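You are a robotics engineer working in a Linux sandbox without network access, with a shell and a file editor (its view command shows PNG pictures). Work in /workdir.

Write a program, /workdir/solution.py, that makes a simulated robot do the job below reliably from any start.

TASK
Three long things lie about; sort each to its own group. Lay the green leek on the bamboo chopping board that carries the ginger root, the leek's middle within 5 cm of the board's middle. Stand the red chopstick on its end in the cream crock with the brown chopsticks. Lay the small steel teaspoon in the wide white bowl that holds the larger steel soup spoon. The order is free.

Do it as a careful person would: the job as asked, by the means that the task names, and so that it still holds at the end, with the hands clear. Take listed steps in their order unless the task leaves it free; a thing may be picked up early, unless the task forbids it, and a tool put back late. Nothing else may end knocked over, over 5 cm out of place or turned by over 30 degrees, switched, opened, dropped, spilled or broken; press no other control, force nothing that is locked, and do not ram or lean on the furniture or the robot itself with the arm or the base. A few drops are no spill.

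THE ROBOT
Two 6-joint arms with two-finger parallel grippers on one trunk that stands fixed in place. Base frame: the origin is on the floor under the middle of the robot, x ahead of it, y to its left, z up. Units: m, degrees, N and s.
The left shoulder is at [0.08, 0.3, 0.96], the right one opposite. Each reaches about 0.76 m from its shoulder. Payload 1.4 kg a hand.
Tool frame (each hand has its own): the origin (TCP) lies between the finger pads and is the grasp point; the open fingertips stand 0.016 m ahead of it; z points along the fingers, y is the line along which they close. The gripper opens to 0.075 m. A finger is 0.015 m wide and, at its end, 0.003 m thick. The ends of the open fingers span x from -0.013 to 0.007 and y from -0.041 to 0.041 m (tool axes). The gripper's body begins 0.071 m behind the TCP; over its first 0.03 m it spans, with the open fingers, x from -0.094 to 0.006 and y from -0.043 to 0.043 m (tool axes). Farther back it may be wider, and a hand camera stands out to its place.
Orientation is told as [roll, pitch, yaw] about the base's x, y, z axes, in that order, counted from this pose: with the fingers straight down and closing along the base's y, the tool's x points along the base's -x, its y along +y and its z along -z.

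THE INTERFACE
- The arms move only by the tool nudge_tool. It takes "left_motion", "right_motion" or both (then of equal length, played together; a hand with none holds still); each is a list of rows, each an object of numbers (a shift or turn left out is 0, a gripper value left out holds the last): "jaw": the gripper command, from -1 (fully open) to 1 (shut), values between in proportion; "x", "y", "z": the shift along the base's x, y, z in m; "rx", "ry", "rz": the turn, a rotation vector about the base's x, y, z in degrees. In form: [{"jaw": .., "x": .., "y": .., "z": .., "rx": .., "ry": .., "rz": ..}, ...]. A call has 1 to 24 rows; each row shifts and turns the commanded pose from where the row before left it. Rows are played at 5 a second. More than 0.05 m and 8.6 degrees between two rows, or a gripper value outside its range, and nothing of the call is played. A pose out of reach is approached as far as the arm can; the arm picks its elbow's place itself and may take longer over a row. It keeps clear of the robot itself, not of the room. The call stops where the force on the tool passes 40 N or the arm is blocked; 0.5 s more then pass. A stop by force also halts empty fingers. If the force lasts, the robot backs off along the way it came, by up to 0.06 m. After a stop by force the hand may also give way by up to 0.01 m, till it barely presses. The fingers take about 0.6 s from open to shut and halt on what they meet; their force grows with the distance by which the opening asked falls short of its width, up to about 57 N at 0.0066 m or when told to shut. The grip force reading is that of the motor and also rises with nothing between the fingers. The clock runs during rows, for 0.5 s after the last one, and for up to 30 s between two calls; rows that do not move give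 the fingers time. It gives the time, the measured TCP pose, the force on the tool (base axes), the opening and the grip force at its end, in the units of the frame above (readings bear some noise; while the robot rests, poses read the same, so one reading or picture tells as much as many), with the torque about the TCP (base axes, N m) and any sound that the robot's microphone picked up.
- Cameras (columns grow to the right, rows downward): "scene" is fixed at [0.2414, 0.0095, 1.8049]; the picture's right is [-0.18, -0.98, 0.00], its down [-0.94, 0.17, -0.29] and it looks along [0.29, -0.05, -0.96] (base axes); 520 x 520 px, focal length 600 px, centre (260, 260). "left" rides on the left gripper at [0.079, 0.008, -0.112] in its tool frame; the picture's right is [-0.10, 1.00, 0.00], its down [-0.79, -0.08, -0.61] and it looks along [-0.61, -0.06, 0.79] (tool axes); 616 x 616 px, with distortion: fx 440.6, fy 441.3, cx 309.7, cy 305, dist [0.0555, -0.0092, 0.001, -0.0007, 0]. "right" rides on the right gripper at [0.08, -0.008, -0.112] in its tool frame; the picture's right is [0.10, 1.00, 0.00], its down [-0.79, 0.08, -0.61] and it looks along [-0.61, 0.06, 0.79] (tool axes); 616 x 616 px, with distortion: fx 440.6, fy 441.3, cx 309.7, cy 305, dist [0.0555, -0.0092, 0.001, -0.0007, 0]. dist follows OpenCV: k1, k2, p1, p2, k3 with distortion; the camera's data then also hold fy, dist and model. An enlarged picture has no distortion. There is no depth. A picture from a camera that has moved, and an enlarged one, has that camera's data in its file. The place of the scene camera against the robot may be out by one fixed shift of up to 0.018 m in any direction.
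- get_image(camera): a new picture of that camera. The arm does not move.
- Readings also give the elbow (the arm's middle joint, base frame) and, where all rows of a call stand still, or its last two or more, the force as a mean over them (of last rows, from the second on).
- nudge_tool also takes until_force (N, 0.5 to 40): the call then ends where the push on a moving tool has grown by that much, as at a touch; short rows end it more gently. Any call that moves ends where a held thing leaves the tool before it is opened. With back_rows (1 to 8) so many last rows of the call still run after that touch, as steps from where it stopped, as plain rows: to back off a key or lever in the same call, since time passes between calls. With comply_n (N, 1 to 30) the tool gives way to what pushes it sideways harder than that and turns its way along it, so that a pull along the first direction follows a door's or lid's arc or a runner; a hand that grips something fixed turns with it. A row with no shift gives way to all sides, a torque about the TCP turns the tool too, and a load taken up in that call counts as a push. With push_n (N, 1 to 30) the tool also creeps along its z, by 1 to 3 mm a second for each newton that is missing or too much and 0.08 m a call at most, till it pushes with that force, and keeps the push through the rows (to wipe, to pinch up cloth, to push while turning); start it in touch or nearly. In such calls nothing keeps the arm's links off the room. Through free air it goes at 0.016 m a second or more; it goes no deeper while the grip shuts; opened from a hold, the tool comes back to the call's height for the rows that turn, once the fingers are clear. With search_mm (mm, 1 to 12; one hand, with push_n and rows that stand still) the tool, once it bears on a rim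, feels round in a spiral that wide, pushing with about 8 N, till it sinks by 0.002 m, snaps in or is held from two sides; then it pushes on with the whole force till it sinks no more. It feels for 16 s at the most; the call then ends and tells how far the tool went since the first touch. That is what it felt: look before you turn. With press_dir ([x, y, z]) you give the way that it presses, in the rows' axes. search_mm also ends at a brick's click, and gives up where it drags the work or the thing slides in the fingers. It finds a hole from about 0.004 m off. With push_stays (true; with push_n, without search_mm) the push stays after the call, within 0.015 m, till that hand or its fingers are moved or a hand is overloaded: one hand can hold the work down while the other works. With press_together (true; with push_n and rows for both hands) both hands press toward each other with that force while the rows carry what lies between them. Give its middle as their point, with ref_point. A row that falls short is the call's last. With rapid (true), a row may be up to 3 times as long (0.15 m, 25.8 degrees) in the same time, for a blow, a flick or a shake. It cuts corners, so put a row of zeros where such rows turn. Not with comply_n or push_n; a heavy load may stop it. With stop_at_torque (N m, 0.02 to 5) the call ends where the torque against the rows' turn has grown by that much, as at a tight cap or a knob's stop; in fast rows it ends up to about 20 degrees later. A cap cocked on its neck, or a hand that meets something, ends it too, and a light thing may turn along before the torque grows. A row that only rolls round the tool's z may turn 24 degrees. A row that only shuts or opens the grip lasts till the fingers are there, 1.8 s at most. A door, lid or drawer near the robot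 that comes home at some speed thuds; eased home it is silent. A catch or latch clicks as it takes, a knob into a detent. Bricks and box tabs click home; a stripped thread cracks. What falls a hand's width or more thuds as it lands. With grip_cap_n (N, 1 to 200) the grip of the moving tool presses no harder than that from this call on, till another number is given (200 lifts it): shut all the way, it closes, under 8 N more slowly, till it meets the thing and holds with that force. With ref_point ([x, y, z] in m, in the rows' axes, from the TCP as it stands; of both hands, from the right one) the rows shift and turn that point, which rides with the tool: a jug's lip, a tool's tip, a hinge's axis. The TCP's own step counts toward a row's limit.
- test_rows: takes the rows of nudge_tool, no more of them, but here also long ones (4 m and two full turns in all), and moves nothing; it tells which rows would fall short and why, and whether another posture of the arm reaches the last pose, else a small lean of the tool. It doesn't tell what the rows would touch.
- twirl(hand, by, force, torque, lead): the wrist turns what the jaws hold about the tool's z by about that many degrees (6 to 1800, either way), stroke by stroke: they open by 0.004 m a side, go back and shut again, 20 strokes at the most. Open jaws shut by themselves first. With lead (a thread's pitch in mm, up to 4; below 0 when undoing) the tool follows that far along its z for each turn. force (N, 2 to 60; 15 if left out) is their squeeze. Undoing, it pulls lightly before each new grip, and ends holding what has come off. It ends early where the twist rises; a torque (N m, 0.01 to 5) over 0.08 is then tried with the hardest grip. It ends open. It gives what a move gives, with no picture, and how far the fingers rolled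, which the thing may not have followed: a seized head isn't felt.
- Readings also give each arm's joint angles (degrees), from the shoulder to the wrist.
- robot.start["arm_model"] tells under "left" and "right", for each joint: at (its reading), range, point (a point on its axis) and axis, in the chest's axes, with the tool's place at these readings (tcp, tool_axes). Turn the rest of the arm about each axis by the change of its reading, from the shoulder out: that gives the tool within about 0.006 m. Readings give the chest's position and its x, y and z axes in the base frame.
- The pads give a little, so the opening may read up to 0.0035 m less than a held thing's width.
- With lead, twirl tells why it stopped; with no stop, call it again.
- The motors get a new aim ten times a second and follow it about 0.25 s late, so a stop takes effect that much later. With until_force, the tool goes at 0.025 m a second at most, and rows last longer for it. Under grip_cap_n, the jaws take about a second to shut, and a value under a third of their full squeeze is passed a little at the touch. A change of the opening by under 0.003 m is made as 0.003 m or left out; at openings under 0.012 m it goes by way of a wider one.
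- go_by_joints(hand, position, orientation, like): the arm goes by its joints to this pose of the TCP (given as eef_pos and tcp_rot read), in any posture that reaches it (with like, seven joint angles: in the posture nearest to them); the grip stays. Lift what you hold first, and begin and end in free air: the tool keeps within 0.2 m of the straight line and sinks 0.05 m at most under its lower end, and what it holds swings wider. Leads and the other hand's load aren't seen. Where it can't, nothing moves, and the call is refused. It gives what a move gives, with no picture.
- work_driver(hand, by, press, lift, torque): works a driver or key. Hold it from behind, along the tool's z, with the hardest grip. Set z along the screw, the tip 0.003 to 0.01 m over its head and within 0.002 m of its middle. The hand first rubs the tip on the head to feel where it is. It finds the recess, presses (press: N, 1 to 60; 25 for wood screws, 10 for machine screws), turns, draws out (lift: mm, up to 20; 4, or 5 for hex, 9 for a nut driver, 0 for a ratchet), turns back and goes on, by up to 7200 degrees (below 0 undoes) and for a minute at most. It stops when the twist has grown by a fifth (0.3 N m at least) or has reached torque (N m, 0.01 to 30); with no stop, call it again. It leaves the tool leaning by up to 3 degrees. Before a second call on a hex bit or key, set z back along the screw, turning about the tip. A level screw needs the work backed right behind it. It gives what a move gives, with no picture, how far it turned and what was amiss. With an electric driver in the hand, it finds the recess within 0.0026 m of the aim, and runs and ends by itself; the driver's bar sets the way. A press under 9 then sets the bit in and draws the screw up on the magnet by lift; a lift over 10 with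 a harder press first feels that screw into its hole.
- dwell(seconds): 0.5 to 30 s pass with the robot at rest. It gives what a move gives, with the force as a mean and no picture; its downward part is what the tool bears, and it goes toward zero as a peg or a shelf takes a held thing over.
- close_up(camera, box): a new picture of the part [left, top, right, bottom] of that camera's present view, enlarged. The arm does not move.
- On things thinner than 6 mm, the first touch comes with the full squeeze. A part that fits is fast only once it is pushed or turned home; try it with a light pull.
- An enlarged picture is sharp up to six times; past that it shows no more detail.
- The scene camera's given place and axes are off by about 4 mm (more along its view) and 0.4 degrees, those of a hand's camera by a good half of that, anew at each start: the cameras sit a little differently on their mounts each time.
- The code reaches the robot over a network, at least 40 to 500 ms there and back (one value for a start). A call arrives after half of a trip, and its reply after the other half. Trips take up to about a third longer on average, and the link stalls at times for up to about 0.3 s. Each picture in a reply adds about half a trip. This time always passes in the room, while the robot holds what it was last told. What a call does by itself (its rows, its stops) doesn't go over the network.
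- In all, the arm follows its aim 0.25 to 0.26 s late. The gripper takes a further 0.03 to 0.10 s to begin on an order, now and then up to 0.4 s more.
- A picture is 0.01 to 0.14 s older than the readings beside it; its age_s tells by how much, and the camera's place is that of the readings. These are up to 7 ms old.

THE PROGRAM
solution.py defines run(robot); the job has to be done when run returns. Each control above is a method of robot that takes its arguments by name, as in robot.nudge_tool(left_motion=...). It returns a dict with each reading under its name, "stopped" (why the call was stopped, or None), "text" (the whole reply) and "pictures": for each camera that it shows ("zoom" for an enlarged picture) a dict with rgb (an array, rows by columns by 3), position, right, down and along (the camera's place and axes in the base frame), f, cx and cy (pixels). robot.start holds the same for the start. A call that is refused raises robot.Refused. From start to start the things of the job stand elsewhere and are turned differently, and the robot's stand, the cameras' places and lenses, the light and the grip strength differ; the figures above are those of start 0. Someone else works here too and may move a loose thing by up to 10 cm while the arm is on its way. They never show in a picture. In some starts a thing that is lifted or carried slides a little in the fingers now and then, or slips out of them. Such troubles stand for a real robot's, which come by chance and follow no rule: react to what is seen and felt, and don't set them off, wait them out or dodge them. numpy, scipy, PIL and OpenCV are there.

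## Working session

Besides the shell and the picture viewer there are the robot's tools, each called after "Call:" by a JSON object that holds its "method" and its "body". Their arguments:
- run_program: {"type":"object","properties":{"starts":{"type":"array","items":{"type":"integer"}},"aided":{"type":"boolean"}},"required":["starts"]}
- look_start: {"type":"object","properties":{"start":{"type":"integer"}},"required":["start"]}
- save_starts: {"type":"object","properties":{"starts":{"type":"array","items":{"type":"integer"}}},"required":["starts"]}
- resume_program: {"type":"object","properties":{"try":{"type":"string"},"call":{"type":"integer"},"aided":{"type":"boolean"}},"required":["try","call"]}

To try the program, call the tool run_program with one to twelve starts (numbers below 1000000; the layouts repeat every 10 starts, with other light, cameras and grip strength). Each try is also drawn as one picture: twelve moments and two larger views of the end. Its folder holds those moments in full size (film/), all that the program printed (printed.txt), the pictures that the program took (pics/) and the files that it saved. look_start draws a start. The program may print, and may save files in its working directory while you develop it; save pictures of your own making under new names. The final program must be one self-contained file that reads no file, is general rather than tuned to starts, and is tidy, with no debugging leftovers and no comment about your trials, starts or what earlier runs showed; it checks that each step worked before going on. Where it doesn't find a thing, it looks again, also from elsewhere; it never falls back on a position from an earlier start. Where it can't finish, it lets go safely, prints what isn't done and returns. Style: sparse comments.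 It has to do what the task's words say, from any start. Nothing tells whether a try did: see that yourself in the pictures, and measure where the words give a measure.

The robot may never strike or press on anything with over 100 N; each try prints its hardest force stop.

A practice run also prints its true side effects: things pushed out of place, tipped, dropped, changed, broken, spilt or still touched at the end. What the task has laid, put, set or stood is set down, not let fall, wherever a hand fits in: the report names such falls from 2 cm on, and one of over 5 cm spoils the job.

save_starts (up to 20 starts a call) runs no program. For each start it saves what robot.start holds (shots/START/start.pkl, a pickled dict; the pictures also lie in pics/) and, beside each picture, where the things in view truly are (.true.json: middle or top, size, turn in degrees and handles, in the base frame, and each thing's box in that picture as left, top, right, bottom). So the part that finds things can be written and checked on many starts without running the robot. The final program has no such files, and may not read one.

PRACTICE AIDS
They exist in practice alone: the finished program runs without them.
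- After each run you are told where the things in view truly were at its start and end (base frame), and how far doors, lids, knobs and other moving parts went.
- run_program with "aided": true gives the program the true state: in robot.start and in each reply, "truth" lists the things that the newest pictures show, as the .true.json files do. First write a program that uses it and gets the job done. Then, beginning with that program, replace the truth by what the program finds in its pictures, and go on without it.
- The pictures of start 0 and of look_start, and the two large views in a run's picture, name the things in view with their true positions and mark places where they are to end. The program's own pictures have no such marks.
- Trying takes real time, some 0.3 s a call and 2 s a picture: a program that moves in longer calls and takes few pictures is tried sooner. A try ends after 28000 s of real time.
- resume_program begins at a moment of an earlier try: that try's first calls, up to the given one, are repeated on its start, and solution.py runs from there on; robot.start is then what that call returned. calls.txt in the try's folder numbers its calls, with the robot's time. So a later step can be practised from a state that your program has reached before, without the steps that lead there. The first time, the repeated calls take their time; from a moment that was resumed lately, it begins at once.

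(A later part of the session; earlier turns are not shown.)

View /workdir/runs/006_start0/film.png

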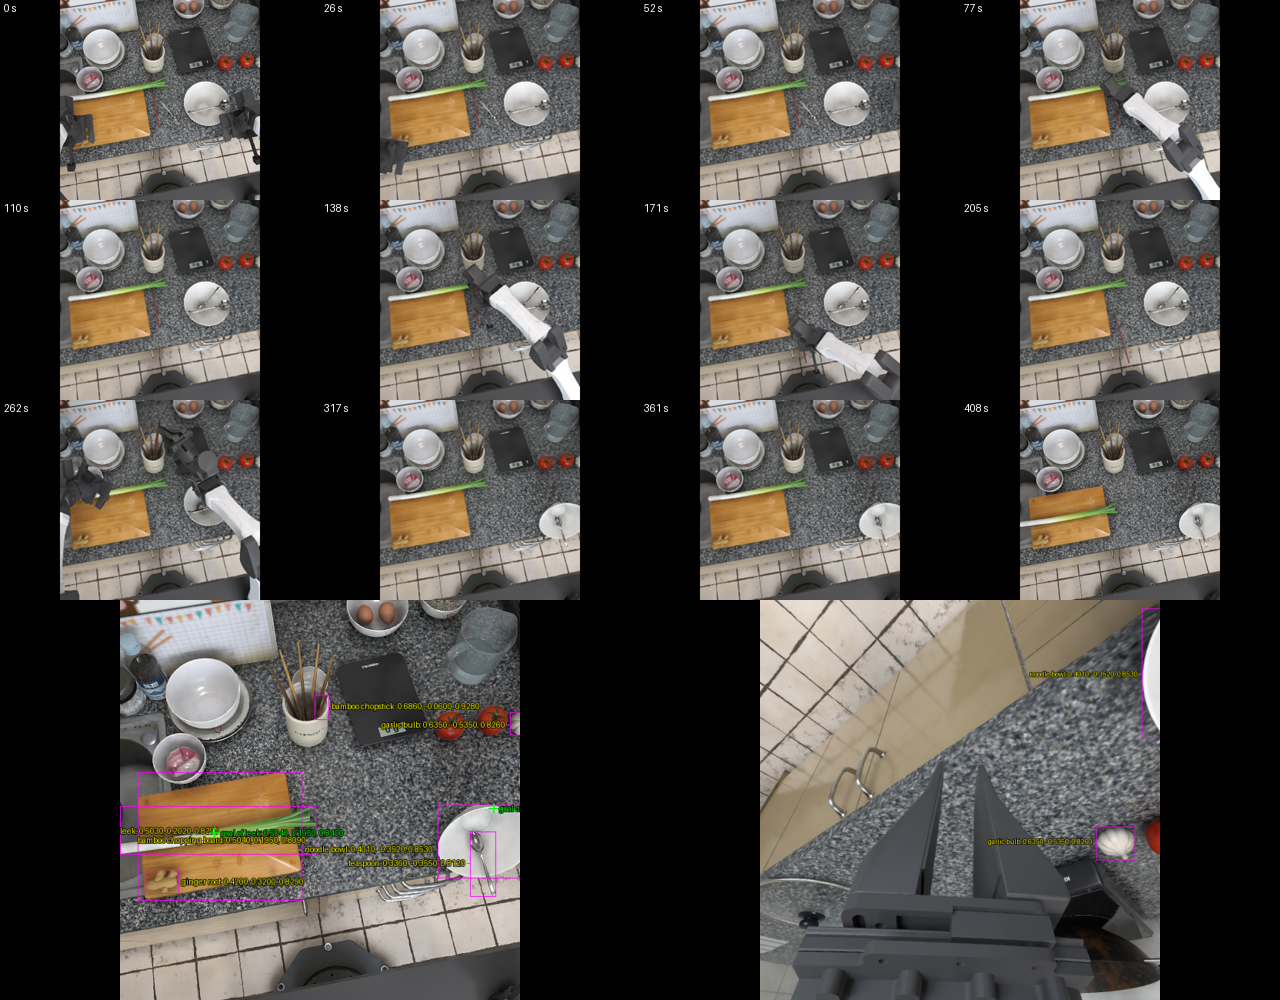

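```bash
cd /workdir/runs/006_start0; cut -c1-230 log.txt | head -130
```

```text
survey 
park 
  #1 t2 l n7 d(0.0 0.0 65.0) -> (396.5 297.4 943.9) F[0, -1, -2] w75.0 g0 
  #2 t6 l n16 d(-176.7 252.6 50.0) -> (221.0 550.1 998.1) F[4, 3, 1] w75.0 g0 
  #3 t8 r n7 d(0.0 0.0 65.5) -> (305.2 -298.3 945.1) F[1, 0, -2] w75.0 g0 
  #4 t11 r n15 d(-86.4 -251.9 50.0) -> (219.0 -548.4 999.5) F[-1, 3, -2] w75.0 g0 
  #5 pic scene leek [611, 136, 829] y-90.0 t0; ing board [504, 195, 809] y-90.0 t0; chopstick [545, -10, 803] y0.0 t0; teaspoon [475, -69, 807] y-155.0 t0; odle bowl [470, -220, 842] y-90.0 t0; oup spoon [446, -223, 889] y-91.0 t1
    fit chopping board 0.78 (501.2 190.0 818.0) h90.1 p0.0 r0
    fit white bowl 0.93 (471.4 -230.7 885.0) h0.0 p0.0 r0
    fit crock 0.45 (722.0 -48.4 933.0) h0.0 p0.0 r0
    fit leek 0.97 (608.6 129.0 829.0) h-89.3 p0.0 r0
    fit leek near 0.97 d(0.0 0.0 0.0) h-0.0 p0.0 r0
    fit red chopstick 0.80 (546.0 -19.4 803.0) h0.3 p0.0 r0
    fit red chopstick near 0.80 d(0.0 0.0 0.0) h0.0 p0.0 r0
    fit ginger root 0.60 (421.8 304.1 829.0) h90.1 p0.0 r0
    fit soup spoon 0.68 (447.4 -235.6 888.0) h-89.0 p0.0 r0
    fit teaspoon 0.72 (477.3 -78.0 807.0) h-153.6 p0.0 r0
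    fit teaspoon near 0.72 d(0.0 0.0 0.0) h-0.1 p0.0 r0
  #15 t26 l n18 d(100.0 -250.0 10.0) -> (320.8 302.1 1008.8) F[2, 1, 1] w75.0 g0 
  #16 pic left leek [611, 136, 829] y-90.0 t0; ing board [504, 195, 809] y-90.0 t0; chopstick [545, -10, 803] y0.0 t0; teaspoon [475, -69, 807] y-155.0 t0; odle bowl [470, -220, 842] y-90.0 t0; oup spoon [446, -223, 889] y-91.0 t1
    look left fixes1 (316.3 298.6 1011.9) h-23 t15 l2
  #17 t31 l n12 d(39.6 -195.8 -4.2) -> (359.1 106.7 1006.3) F[-6, 4, -2] w75.0 g0 
  #18 pic left leek [611, 136, 829] y-90.0 t0; ing board [504, 195, 809] y-90.0 t0; chopstick [545, -10, 803] y0.0 t0; teaspoon [475, -69, 807] y-155.0 t0; odle bowl [470, -220, 842] y-90.0 t0; oup spoon [446, -223, 889] y-91.0 t1
    look left fixes2 (356.1 98.3 1008.8) h-15 t15 l0
park 
  #19 t38 l n24 d(-131.0 446.4 -8.7) -> (230.0 551.7 995.6) F[3, 2, 0] w75.0 g0 
  #20 t42 r n18 d(100.0 250.0 10.0) -> (321.2 -300.2 1009.8) F[1, 0, 0] w75.0 g0 
  #21 pic right leek [611, 136, 829] y-90.0 t0; ing board [504, 195, 809] y-90.0 t0; chopstick [545, -10, 803] y0.0 t0; teaspoon [475, -69, 807] y-155.0 t0; odle bowl [470, -220, 842] y-90.0 t0; oup spoon [446, -223, 889] y-91.0 t
    look right fixes1 (314.9 -313.2 1014.3) h22 t15 l1
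  #22 t47 r n13 d(42.9 213.9 -5.4) -> (361.4 -87.6 1005.4) F[-4, -3, -2] w75.0 g0 
  #23 pic right leek [611, 136, 829] y-90.0 t0; ing board [504, 195, 809] y-90.0 t0; chopstick [545, -10, 803] y0.0 t0; teaspoon [475, -69, 807] y-155.0 t0; odle bowl [470, -220, 842] y-90.0 t0; oup spoon [446, -223, 889] y-91.0 t
    look right fixes2 (355.7 -99.1 1008.0) h15 t15 l0
park 
  #24 t52 r n13 d(8.7 -297.7 -2.7) -> (373.4 -382.3 1000.2) F[1, 0, 1] w75.0 g0 
  #25 t55 r n12 d(-144.5 -150.4 -5.3) -> (228.5 -535.2 995.6) F[2, -2, 2] w75.0 g0 
sort_teaspoon 
pick right teaspoon
  #26 t58 r n3 d(0.0 0.0 0.0) jaw0.36 -> (228.0 -534.9 995.2) F[1, 0, 0] w23.7 g0 
  #27 t62 r n18 d(234.9 170.0 4.5) -> (461.6 -365.3 1002.6) F[-9, 0, -4] w23.7 g0 
  #28 t66 r n17 d(24.1 302.7 -91.9) -> (487.7 -63.3 914.6) F[-5, -4, -1] w23.7 g0 
  #29 pic right leek [611, 136, 829] y-90.0 t0; ing board [504, 195, 809] y-90.0 t0; chopstick [545, -10, 803] y0.0 t0; teaspoon [475, -69, 807] y-155.0 t0; odle bowl [470, -220, 842] y-90.0 t0; oup spoon [446, -223, 889] y-91.0 t
    look right fixes3 (484.5 -76.5 915.3) h28 t12 l-9
    fit teaspoon near 0.77 d(-3.4 -0.1 0.0) h-0.9 p0.0 r0
  #30 t70 r n9 d(-0.2 3.9 -65.4) -> (487.5 -57.4 850.6) F[0, 0, 1] w23.7 g0 
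  #31 t71 r n2 d(-0.0 -2.0 -1.5) -> (486.6 -59.3 846.9) F[1, 1, 1] w23.7 g0 
  #32 t72 r n2 d(0.9 -0.1 2.2) -> (486.4 -59.5 847.4) F[-5, -4, 0] w23.7 g0 
  #33 t73 r n2 d(1.1 0.1 1.7) -> (487.3 -59.1 849.9) F[-6, -4, 0] w23.7 g0 
  #34 pic right leek [611, 136, 829] y-90.0 t0; ing board [504, 195, 809] y-90.0 t0; chopstick [545, -10, 803] y0.0 t0; teaspoon [475, -69, 807] y-155.0 t0; odle bowl [470, -220, 842] y-90.0 t0; oup spoon [446, -223, 889] y-91.0 t
    look right fixes4 (483.9 -72.0 849.7) h27 t12 l-9
    fit teaspoon near 0.79 d(1.0 0.3 0.0) h0.6 p0.0 r0
  #35 t77 r n5 d(-0.3 -1.0 -20.5) -> (487.2 -60.2 828.2) F[-3, -2, 1] w23.7 g0 
  #36 t79 r n7 d(0.0 0.1 -17.7) -> (487.9 -59.3 821.0) F[1, 1, 5] w23.7 g0 
  #37 t82 r n4 d(0.0 0.0 0.0) jaw1.00 -> (488.4 -58.1 819.6) F[-2, -1, 4] w6.0 g30 
  #38 pic right leek [611, 136, 829] y-90.0 t0; ing board [504, 195, 809] y-90.0 t0; chopstick [545, -10, 803] y0.0 t0; teaspoon [475, -68, 807] y-155.0 t0; odle bowl [470, -220, 842] y-90.0 t0; oup spoon [446, -223, 889] y-91.0 t
    look right fixes5 (484.6 -70.8 819.6) h28 t12 l-9
    hold (-10.0 0.0 -11.0) h180.0 p-12.5 r0
  #39 t85 r n7 d(0.8 2.4 51.1) -> (486.2 -60.4 848.3) F[0, 0, -2] w6.0 g30 
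carry right 
  #40 t91 r n21 d(15.8 -81.3 118.1) -> (506.3 -136.5 971.2) F[8, 5, 2] w6.0 g30 
  #41 t96 r n20 d(4.2 -79.8 -31.3) -> (508.7 -216.6 951.5) F[0, 0, 2] w6.0 g31 
  #42 pic right leek [611, 136, 829] y-90.0 t0; ing board [504, 195, 809] y-90.0 t0; chopstick [545, -10, 803] y0.0 t0; teaspoon [504, -208, 935] y118.0 t26; odle bowl [470, -220, 842] y-90.0 t0; oup spoon [446, -223, 889] y-91.0 
    look right fixes6 (508.9 -223.1 951.7) h-60 t36 l2
    fit white bowl near 0.82 d(3.7 -2.3 0.0) h0.0 p0.0 r0
lower right
  #43 t100 r n9 d(-4.8 -8.3 -62.0) -> (504.5 -224.2 889.1) F[-1, 0, 1] w6.0 g31 
  #44 t101 r n5 d(-0.2 -1.4 -11.2) -> (504.0 -227.8 879.5) F[-2, -3, 0] w6.0 g30 
let_go right
  #45 t102 r n3 d(0.0 0.0 0.0) jaw0.47 -> (504.2 -227.9 878.6) F[-1, -1, 1] w20.1 g0 
  #46 t105 r n8 d(0.7 0.6 77.4) -> (504.1 -228.1 940.7) F[1, 0, -4] w20.1 g0 
survey 
park 
  #47 t110 r n24 d(-280.9 -310.5 45.9) -> (224.4 -539.8 993.6) F[2, -2, 1] w20.1 g0 
  #48 pic scene leek [611, 136, 829] y-90.0 t0; ing board [504, 195, 809] y-90.0 t0; chopstick [545, -10, 803] y0.0 t0; teaspoon [492, -240, 847] y126.0 t36; odle bowl [470, -220, 842] y-90.0 t0; oup spoon [446, -223, 889] y-91.0 
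    fit chopping board 0.78 (501.2 190.0 818.0) h90.1 p0.0 r0
    fit white bowl 0.93 (471.4 -230.7 885.0) h0.0 p0.0 r0
    fit crock 0.45 (722.1 -48.5 933.0) h0.0 p0.0 r0
    fit leek 0.97 (608.7 128.9 829.0) h-89.3 p0.0 r0
    fit leek near 0.97 d(-0.0 0.0 0.0) h0.0 p0.0 r0
    fit red chopstick 0.81 (546.0 -19.0 803.0) h0.0 p0.0 r0
    fit red chopstick near 0.81 d(0.0 0.0 0.0) h0.0 p0.0 r0
    fit ginger root 0.60 (421.8 304.1 829.0) h90.1 p0.0 r0
    fit soup spoon 0.70 (447.8 -235.4 888.0) h-89.4 p0.0 r0
    fit teaspoon 0.52 (308.0 -256.0 807.0) h-73.8 p0.0 r0
    fit teaspoon near 0.52 d(-0.0 0.0 0.0) h0.0 p0.0 r0
sort_chopstick 
draw_chopstick 
pick right red chopstick
  #58 t129 r n3 d(0.0 0.0 0.0) jaw0.36 -> (224.1 -539.5 993.5) F[1, -1, 0] w24.0 g0 
  #59 t134 r n19 d(246.6 179.5 -5.4) -> (468.1 -358.2 992.7) F[0, 0, 1] w24.0 g0 
  #60 t138 r n19 d(16.0 347.4 -103.3) -> (486.9 -15.0 892.6) F[-4, -3, -1] w24.0 g0 
  #61 pic right leek [611, 136, 829] y-90.0 t0; ing board [504, 195, 809] y-90.0 t0; chopstick [545, -10, 803] y0.0 t0; teaspoon [492, -240, 847] y126.0 t36; odle bowl [470, -220, 842] y-90.0 t0; oup spoon [446, -223, 889] y-91.0 
    look right fixes7 (484.8 -27.2 894.2) h-2 t12 l10
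    fit red chopstick near 0.97 d(5.0 -1.2 0.0) h-1.8 p0.0 r0
  #62 t141 r n7 d(2.8 5.7 -44.6) -> (491.8 -6.0 849.4) F[1, 0, 2] w24.0 g0 
  #63 t142 r n2 d(-1.8 -3.3 -1.2) -> (488.5 -8.8 844.9) F[1, 0, 1] w24.0 g0 
  #64 t143 r n2 d(1.5 -0.5 3.3) -> (488.1 -10.1 841.6) F[4, 2, 0] w24.0 g0 
  #65 t144 r n2 d(1.9 0.8 6.6) -> (488.9 -10.1 842.6) F[5, 3, 0] w24.0 g0 
  #66 t145 r n2 d(1.1 0.8 5.6) -> (489.1 -10.6 845.1) F[1, 1, -2] w24.0 g0 
  #67 t146 r n2 d(0.9 1.3 3.1) -> (490.8 -8.8 851.3) F[3, 3, -2] w24.0 g0 
  #68 pic right leek [611, 136, 829] y-90.0 t0; ing board [504, 195, 809] y-90.0 t0; chopstick [545, -10, 803] y0.0 t0; teaspoon [492, -240, 847] y126.0 t36; odle bowl [470, -220, 842] y-90.0 t0; chopstick [734, -3, 928] y69.0 t78
    look right fixes8 (487.5 -19.6 851.4) h-4 t12 l11
    fit red chopstick near 0.77 d(-3.0 1.8 0.0) h1.6 p0.0 r0
  #69 t150 r n5 d(-2.7 -1.5 -22.1) -> (488.5 -9.5 835.2) F[-4, -2, -1] w24.0 g0 
  #70 t150 r n2 d(0.1 -0.8 -6.0) -> (489.9 -9.2 835.4) F[-2, -1, 0] w24.0 g0 
  #71 t151 r n2 d(-1.3 -1.1 -6.2) -> (489.8 -9.1 832.9) F[-2, -1, 1] w24.0 g0 
  #72 t152 r n2 d(-1.2 -1.2 -3.7) -> (488.3 -10.3 827.7) F[-2, -2, 0] w24.0 g0 
  #73 t153 r n2 d(0.3 -0.0 1.5) -> (487.6 -10.4 827.6) F[-7, -4, 0] w24.0 g0 
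  #74 t154 r n2 d(1.0 0.1 1.6) -> (489.3 -10.1 827.9) F[2, 3, 1] w24.0 g0 
  #75 t156 r n7 d(-0.6 -0.3 -17.6) -> (490.5 -9.5 820.3) F[2, 2, 5] w24.0 g0 
  #76 t159 r n4 d(0.0 0.0 0.0) jaw1.00 -> (491.5 -10.1 818.8) F[3, 2, 4] w5.4 g29 
  #77 pic right leek [611, 136, 829] y-90.0 t0; ing board [504, 195, 809] y-90.0 t0; chopstick [545, -11, 803] y-1.0 t9; teaspoon [492, -240, 847] y126.0 t36; odle bowl [470, -220, 842] y-90.0 t0; oup spoon [446, -223, 889] y-91.0
    look right fixes9 (488.4 -21.2 819.7) h-3 t13 l11
    hold (54.3 0.0 -29.9) h0.0 p12.9 r0
  #78 t161 r n3 d(4.0 2.1 14.4) -> (491.6 -10.1 819.6) F[-3, -1, -1] w5.4 g29 
  #79 t162 r n2 d(0.3 0.0 2.5) -> (492.7 -10.1 820.4) F[5, 3, 0] w5.4 g30 
  #80 t163 r n2 d(-0.8 0.0 1.7) -> (492.7 -10.0 820.7) F[3, 2, -1] w5.4 g29 
  #81 t164 r n2 d(-0.8 -0.1 1.4) -> (490.8 -10.5 820.2) F[6, 4, -1] w5.4 g30 
  #82 t165 r n2 d(1.1 0.4 1.9) -> (491.0 -10.0 822.0) F[9, 5, -1] w5.4 g30 
  #83 t170 r n23 d(-162.9 -2.3 -1.4) -> (330.0 -13.1 824.5) F[4, 2, -1] w5.4 g30 
  #84 t171 r n4 d(-0.7 -0.4 -12.3) -> (332.1 -11.1 821.6) F[1, 0, 2] w5.4 g29 
  #85 t172 r n2 d(-4.0 -1.2 -6.0) -> (331.2 -11.3 818.7) F[1, 0, 5] w5.4 g30 
  #86 t174 r n2 d(-3.1 -1.0 -3.1) -> (331.0 -10.9 818.6) F[1, 0, 5] w5.4 g29 
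  #87 t174 r n2 d(-2.9 -1.4 -3.0) -> (330.9 -10.3 818.6) F[3, 1, 6] w5.4 g30 
  #88 t175 r n2 d(-2.8 -2.0 -3.0) -> (330.7 -9.8 818.4) F[3, 0, 8] w5.4 g30 
  #89 t176 r n2 d(-2.6 -2.5 -2.8) -> (330.7 -9.7 818.3) F[1, -1, 8] w5.4 g30 
let_go right
  #90 t178 r n3 d(0.0 0.0 0.0) jaw0.48 -> (329.6 -7.7 818.1) F[0, -2, 8] w19.2 g0 
  #91 t180 r n10 d(17.1 12.5 119.5) -> (330.2 -8.8 910.1) F[1, 0, -2] w19.2 g0 
survey 
park 
```

```bash
cd /workdir/runs/006_start0; sed -n '142,290p' log.txt | sed -e 's/leek \[611, 136, 829\] y-90.0 t0; //; s/ing board \[504, 195, 809\] y-90.0 t0; //' | grep -v 'fit \(chopping\|ginger\|soup\)' | cut -c1-200
```

```text
    fit teaspoon 0.52 (307.9 -256.2 807.0) h-73.9 p0.0 r0
    fit teaspoon near 0.52 d(0.0 0.0 0.0) h0.1 p0.0 r0
sort_chopstick 
post_watcher left
  #105 t205 l n3 d(0.0 0.0 0.0) jaw-1.00 -> (228.5 550.6 996.0) F[1, 0, 0] w75.0 g0 
  #106 t208 l n14 d(228.2 -134.5 20.4) -> (451.1 416.9 1017.4) F[-8, -2, -5] w75.0 g0 
  #107 t212 l n13 d(82.0 -236.8 18.5) -> (538.2 181.3 1037.7) F[-6, 1, -2] w75.0 g0 
  #108 pic left chopstick [384, -11, 803] y7.0 t0; teaspoon [492, -240, 847] y126.0 t36; odle bowl [470, -220, 842] y-90.0 t0; chopstick [734, -3, 928] y69.0 t78; chopstick [752, -17, 928] y35.0 t78; 
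    look left fixes3 (536.1 177.4 1041.4) h-49 t39 l0
    fit crock near 0.36 d(-1.0 2.3 0.0) h0.0 p0.0 r0
pick right red chopstick
  #109 t214 r n3 d(0.0 0.0 0.0) jaw0.36 -> (226.0 -539.9 994.1) F[1, 0, 0] w24.3 g0 
  #110 t219 r n19 d(235.3 193.0 -7.2) -> (456.2 -345.5 989.5) F[-7, 0, -3] w24.3 g0 
  #111 t223 r n19 d(-8.1 342.1 -102.2) -> (453.5 -5.9 892.9) F[0, -1, 0] w24.3 g0 
  #112 pic right chopstick [384, -11, 803] y7.0 t0; teaspoon [492, -240, 847] y126.0 t36; odle bowl [470, -220, 842] y-90.0 t0; oup spoon [446, -223, 889] y-91.0 t1; chopstick [734, -3, 928] y69.0 t78
    look right fixes10 (451.0 -18.5 894.4) h6 t8 l8
    fit red chopstick near 0.86 d(1.0 0.0 0.0) h-0.0 p0.0 r0
  #113 t227 r n7 d(-1.8 2.5 -45.5) -> (452.5 -3.0 849.4) F[1, 0, 2] w24.3 g0 
  #114 t228 r n2 d(-0.7 -0.5 -2.1) -> (451.7 -3.1 845.8) F[-3, -2, 1] w24.3 g0 
  #115 t229 r n2 d(0.1 -0.4 1.5) -> (451.3 -2.8 845.9) F[-4, -2, 0] w24.3 g0 
  #116 t230 r n2 d(0.5 -0.7 1.4) -> (451.4 -3.7 846.2) F[-4, -3, 0] w24.3 g0 
  #117 pic right chopstick [384, -11, 803] y7.0 t0; teaspoon [492, -240, 847] y126.0 t36; odle bowl [470, -220, 842] y-90.0 t0; oup spoon [446, -223, 889] y-91.0 t1; chopstick [734, -3, 928] y69.0 t78
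    look right fixes11 (448.2 -15.7 847.4) h6 t8 l8
    fit red chopstick near 0.85 d(0.9 0.0 0.0) h-0.0 p0.0 r0
  #118 t233 r n4 d(1.5 0.2 -18.7) -> (453.5 -1.4 830.5) F[0, 0, 2] w24.3 g0 
  #119 t234 r n2 d(-0.6 -2.3 -2.8) -> (451.4 -3.7 824.4) F[-6, -4, -1] w24.3 g0 
  #120 t235 r n2 d(1.5 -0.0 3.3) -> (452.3 -4.4 827.7) F[-6, -3, -1] w24.3 g0 
  #121 t237 r n7 d(0.7 0.6 -18.6) -> (454.7 -2.7 819.6) F[1, 2, 4] w24.3 g0 
  #122 t239 r n4 d(0.0 0.0 0.0) jaw1.00 -> (455.2 -3.8 818.1) F[2, 1, 4] w3.9 g30 
  #123 pic right chopstick [385, -14, 803] y7.0 t4; teaspoon [492, -240, 847] y126.0 t36; odle bowl [470, -220, 842] y-90.0 t0; oup spoon [446, -223, 889] y-91.0 t1; chopstick [734, -3, 928] y69.0 t78
    look right fixes12 (451.9 -15.8 819.4) h6 t8 l8
    hold (-66.8 0.0 -7.0) h0.0 p8.4 r0
  #124 t242 r n7 d(2.9 0.9 52.9) -> (453.6 -4.6 849.9) F[-2, -1, -3] w3.9 g30 
carry right 
  #125 t248 r n24 d(137.2 -8.9 198.0) -> (593.4 -10.8 1048.6) F[8, 4, 2] w3.9 g29 
  #126 t253 r n24 d(17.0 -76.8 86.9) -> (609.8 -87.9 1149.5) F[1, 1, 2] w3.9 g29 
  #127 pic left chopstick [628, -74, 1079] y-148.0 t98; teaspoon [492, -240, 847] y126.0 t36; odle bowl [470, -220, 842] y-90.0 t0; chopstick [733, -77, 928] y-70.0 t78; chopstick [752, -63, 928] y-36
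    look left fixes4 (536.6 175.9 1041.6) h-50 t40 l0
    fit crock near 0.35 d(-0.7 2.3 0.0) h0.0 p0.0 r0
    fit chopstick's end 0.19 FAIL (629.3 -48.6 970.6) h-128.7 p-81.3 r160
  #128 t258 r n9 d(64.6 24.5 0.7) -> (672.7 -66.6 1147.2) F[-6, -2, -2] w3.9 g30 
  #129 t259 r n2 d(1.0 1.7 -3.4) -> (674.6 -65.4 1143.4) F[-5, -1, 0] w3.9 g30 
  #130 pic left chopstick [695, -55, 1072] y-149.0 t98; teaspoon [492, -240, 847] y126.0 t36; odle bowl [470, -220, 842] y-90.0 t0; chopstick [733, -77, 928] y-70.0 t78; chopstick [752, -63, 928] y-36
    look left fixes5 (536.6 175.7 1041.5) h-50 t40 l0
    fit crock near 0.35 d(-0.6 2.7 0.0) h0.0 p0.0 r0
    fit chopstick's end 0.16 FAIL (692.1 -22.6 966.5) h-111.3 p-79.9 r143
  #131 t262 r n3 d(-1.0 -1.7 3.4) -> (674.9 -65.9 1143.5) F[-1, 0, 0] w3.9 g29 
lower right
  #132 t266 r n16 d(-1.0 1.3 -131.2) -> (675.3 -64.5 1020.8) F[0, 0, 1] w3.9 g30 
  #133 t267 r n2 d(-1.4 -0.1 -8.5) -> (673.2 -64.7 1010.2) F[0, 0, 2] w3.9 g29 
  #134 t268 r n2 d(0.7 0.1 2.1) -> (673.3 -64.8 1009.7) F[-2, -1, 2] w3.9 g30 
  #135 t269 r n2 d(0.6 0.2 2.6) -> (673.2 -64.4 1009.9) F[-2, 0, 2] w3.9 g29 
  #136 t270 r n2 d(0.7 -0.2 2.4) -> (673.4 -64.9 1010.3) F[-3, -1, 1] w3.9 g30 
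  #137 t271 r n2 d(0.5 0.3 2.0) -> (673.9 -65.2 1012.5) F[-4, -2, 1] w3.9 g30 
  #138 t273 r n6 d(0.1 0.6 -12.1) -> (674.3 -64.3 1002.8) F[-4, -2, 3] w3.9 g29 
let_go right
  #139 t275 r n3 d(0.0 0.0 0.0) jaw0.52 -> (674.6 -65.1 1003.1) F[0, 0, 0] w17.7 g0 
  #140 t277 r n8 d(-58.7 -38.2 11.5) -> (618.2 -96.2 1010.6) F[6, 4, -1] w17.7 g0 
  #141 pic left chopstick [686, -60, 928] y-149.0 t103; teaspoon [489, -241, 850] y124.0 t37; odle bowl [467, -222, 845] y-89.0 t5; chopstick [733, -77, 928] y-70.0 t78; chopstick [752, -63, 928] y-36
    look left fixes6 (536.7 175.3 1041.4) h-50 t40 l0
    fit chopstick's end 0.89 (671.4 -89.0 1045.1) h38.8 p76.7 r90
survey 
park 
  #142 t282 l n14 d(-122.5 282.0 -23.3) -> (419.8 461.9 1007.5) F[8, 4, 3] w75.0 g0 
  #143 t286 l n13 d(-187.6 89.6 -16.1) -> (231.2 551.8 994.5) F[2, 3, 2] w75.0 g0 
  #144 t288 r n8 d(-56.2 -31.3 7.6) -> (559.3 -128.1 1059.3) F[4, 2, 4] w17.7 g0 
  #145 t292 r n18 d(-34.1 -349.4 -38.9) -> (525.2 -479.3 970.7) F[2, 0, -2] w17.7 g0 heard: thud, thud
  #146 t296 r n17 d(-301.9 -57.5 15.2) -> (226.1 -537.0 992.9) F[-1, 1, -3] w17.7 g0 
  #147 pic scene chopstick [686, -60, 928] y-149.0 t103; teaspoon [336, -355, 812] y3.0 t13; odle bowl [401, -352, 853] y-150.0 t53
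    fit white bowl 0.54 FAIL (343.8 -348.0 885.0) h0.0 p0.0 r0
    fit crock 0.46 (722.0 -48.4 933.0) h0.0 p0.0 r0
    fit leek 0.97 (608.7 129.0 829.0) h-89.3 p0.0 r0
    fit leek near 0.97 d(-0.0 0.0 0.0) h-0.0 p0.0 r0
    fit red chopstick 0.24 FAIL (845.6 -140.3 803.0) h145.4 p0.0 r0
    fit teaspoon 0.64 (339.3 -367.0 807.0) h3.1 p0.0 r0
    fit teaspoon near 0.64 d(0.0 -0.1 0.0) h0.1 p0.0 r0
sort_leek 
pick left leek
  #157 t317 l n3 d(0.0 0.0 0.0) jaw-0.17 -> (229.8 551.0 994.2) F[1, 1, -1] w44.1 g0 
  #158 t321 l n15 d(269.3 -149.3 -45.5) -> (495.9 402.8 950.8) F[-9, -2, -3] w44.1 g0 
  #159 t324 l n14 d(104.7 -264.3 -63.7) -> (603.0 140.0 890.9) F[-6, 2, -1] w44.1 g0 
  #160 pic left chopstick [686, -60, 928] y-149.0 t103; teaspoon [336, -355, 812] y3.0 t13; odle bowl [401, -352, 853] y-150.0 t53; chopstick [734, -3, 928] y69.0 t78; chopstick [752, -17, 928] y35.0 
    look left fixes7 (607.1 132.6 893.9) h88 t-10 l-16
    fit leek near 1.00 d(5.0 3.0 0.0) h-0.0 p0.0 r0
  #161 t328 l n5 d(1.4 -6.5 -23.1) -> (605.6 134.4 871.8) F[-1, 1, 1] w44.1 g0 
  #162 t329 l n2 d(-0.9 -1.2 -4.2) -> (604.7 131.5 866.5) F[4, 0, 1] w44.1 g0 
  #163 t330 l n2 d(0.0 1.7 1.1) -> (604.6 132.1 865.1) F[-2, 1, 0] w44.1 g0 
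  #164 t331 l n2 d(0.1 1.1 2.5) -> (605.1 133.2 866.7) F[9, 0, 1] w44.1 g0 
  #165 pic left chopstick [686, -60, 928] y-149.0 t103; teaspoon [336, -355, 812] y3.0 t13; odle bowl [401, -352, 853] y-150.0 t53; chopstick [734, -3, 928] y69.0 t78; chopstick [752, -17, 928] y35.0 
    look left fixes8 (609.1 124.5 868.9) h88 t-10 l-15
    fit leek near 0.60 FAIL d(7.0 1.9 0.0) h-0.1 p0.0 r0
PRINT the leek is not where it was
recover 
survey 
park 
  #166 t334 l n8 d(2.4 -0.6 82.5) -> (604.3 132.3 941.0) F[-3, 0, 0] w44.1 g0 left hand out of reach, approached as far as the arm can: row 6 (row 6: the arm can't take that pose from this posture; sh
  #167 t338 l n15 d(-143.7 320.6 49.3) -> (461.9 452.7 980.1) F[6, 1, 0] w44.1 g0 
  #168 t341 l n14 d(-234.3 98.7 1.3) -> (228.3 550.9 985.6) F[2, 4, 2] w44.1 g0 
  #169 pic scene chopstick [686, -60, 928] y-149.0 t103; teaspoon [336, -355, 812] y3.0 t13; odle bowl [401, -352, 853] y-150.0 t53
    fit white bowl 0.55 FAIL (343.1 -347.4 885.0) h0.0 p0.0 r0
    fit crock 0.46 (721.9 -48.5 933.0) h0.0 p0.0 r0
    fit leek 0.97 (608.7 129.0 829.0) h-89.3 p0.0 r0
    fit leek near 0.97 d(-0.0 0.0 0.0) h-0.0 p0.0 r0
    fit red chopstick 0.24 FAIL (837.6 -135.5 803.0) h145.1 p0.0 r0
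    fit teaspoon 0.65 (339.7 -366.9 807.0) h3.1 p0.0 r0
    fit teaspoon near 0.65 d(-0.1 -0.1 0.0) h0.1 p0.0 r0
sort_leek 
pick left leek
  #179 t361 l n3 d(0.0 0.0 0.0) jaw-0.17 -> (227.6 550.5 985.3) F[2, 1, 2] w44.1 g0 
  #180 t364 l n15 d(269.0 -148.0 -45.8) -> (491.0 404.9 944.4) F[-9, -3, -3] w44.1 g0 
  #181 t368 l n14 d(105.5 -264.2 -63.3) -> (599.6 142.6 882.6) F[-9, 2, 0] w44.1 g0 
  #182 pic left chopstick [686, -60, 928] y-149.0 t103; teaspoon [336, -355, 812] y3.0 t13; odle bowl [401, -352, 853] y-150.0 t53; chopstick [734, -3, 928] y69.0 t78; chopstick [752, -17, 928] y35.0 
    look left fixes9 (603.8 135.3 885.5) h88 t-9 l-16
    fit leek near 1.00 d(7.9 4.3 0.0) h-0.4 p0.0 r0
  #183 t371 l n4 d(6.1 -11.8 -14.8) -> (606.8 130.5 867.6) F[-7, 2, 0] w44.1 g0 
  #184 pic left chopstick [686, -60, 928] y-149.0 t103; teaspoon [336, -355, 812] y3.0 t13; odle bowl [401, -352, 853] y-150.0 t53; chopstick [734, -3, 928] y69.0 t78; chopstick [752, -17, 928] y35.0 
    look left fixes10 (611.1 123.1 870.4) h88 t-10 l-15
    fit leek near 0.64 FAIL d(7.0 0.1 0.0) h-0.1 p0.0 r0
  #185 t374 l n4 d(-1.1 0.1 -19.6) -> (607.6 129.9 851.3) F[0, 1, 1] w44.1 g0 
  #186 t375 l n2 d(-1.7 0.7 -3.4) -> (606.7 130.3 847.5) F[0, 0, 2] w44.1 g0 
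  #187 t377 l n5 d(-0.8 0.3 -9.4) -> (605.9 130.9 840.4) F[1, -1, 2] w44.1 g0 
  #188 t380 l n4 d(0.0 0.0 0.0) jaw1.00 -> (605.8 129.8 837.8) F[4, 0, 2] w21.9 g11 
  #189 pic left leek [614, 136, 829] y-90.0 t0; chopstick [686, -60, 928] y-149.0 t103; teaspoon [336, -355, 812] y3.0 t13; odle bowl [401, -352, 853] y-150.0 t53; chopstick [734, -3, 928] y69.0 t78; 
    look left fixes11 (610.2 121.7 840.3) h88 t-10 l-15
    hold (1.6 0.0 -11.3) h180.0 p10.6 r0
  #190 t383 l n3 d(1.6 1.3 2.3) -> (605.9 130.2 837.8) F[5, -1, 2] w21.9 g11 
  #191 t384 l n2 d(0.4 -0.7 5.0) -> (605.7 129.7 838.0) F[-5, 1, -1] w21.9 g11 
  #192 t385 l n2 d(0.6 -0.2 4.8) -> (603.1 130.5 838.8) F[-6, 1, -1] w21.9 g11 
  #193 t386 l n2 d(3.2 -1.0 4.0) -> (604.9 130.8 839.4) F[2, 0, -2] w21.9 g11 
  #194 t387 l n2 d(1.4 -1.3 3.4) -> (605.6 129.8 838.8) F[1, 0, -1] w21.9 g11 
  #195 t388 l n2 d(0.7 -0.3 4.0) -> (605.9 129.8 839.3) F[11, -2, -2] w21.9 g12 
  #196 t390 l n8 d(-17.1 9.6 19.8) -> (588.3 135.9 857.1) F[8, -3, -2] w21.9 g11 
carry left 
  #197 t392 l n9 d(-96.5 60.6 -18.7) -> (495.9 197.9 845.5) F[6, 0, -3] w21.9 g11 
  #198 pic left leek [501, 204, 833] y-90.0 t16; chopstick [686, -60, 928] y-149.0 t103; teaspoon [336, -355, 812] y3.0 t13; odle bowl [401, -352, 853] y-150.0 t53; chopstick [734, -3, 928] y69.0 t78;
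    look left fixes11 (498.4 192.2 845.7) h91 t-10 l1
lower left
  #199 t395 l n3 d(3.1 -1.9 6.9) -> (496.7 196.0 849.6) F[2, 0, -3] w21.9 g12 
  #200 t396 l n2 d(2.5 -0.0 2.5) -> (499.8 196.1 852.5) F[2, 0, -3] w21.9 g11 
  #201 t398 l n6 d(-0.6 -0.1 -12.3) -> (500.2 196.4 847.1) F[1, -1, -2] w21.9 g11 
let_go left
  #202 t399 l n3 d(0.0 0.0 0.0) jaw0.04 -> (500.2 195.3 847.7) F[-1, 0, 0] w35.7 g0 
```

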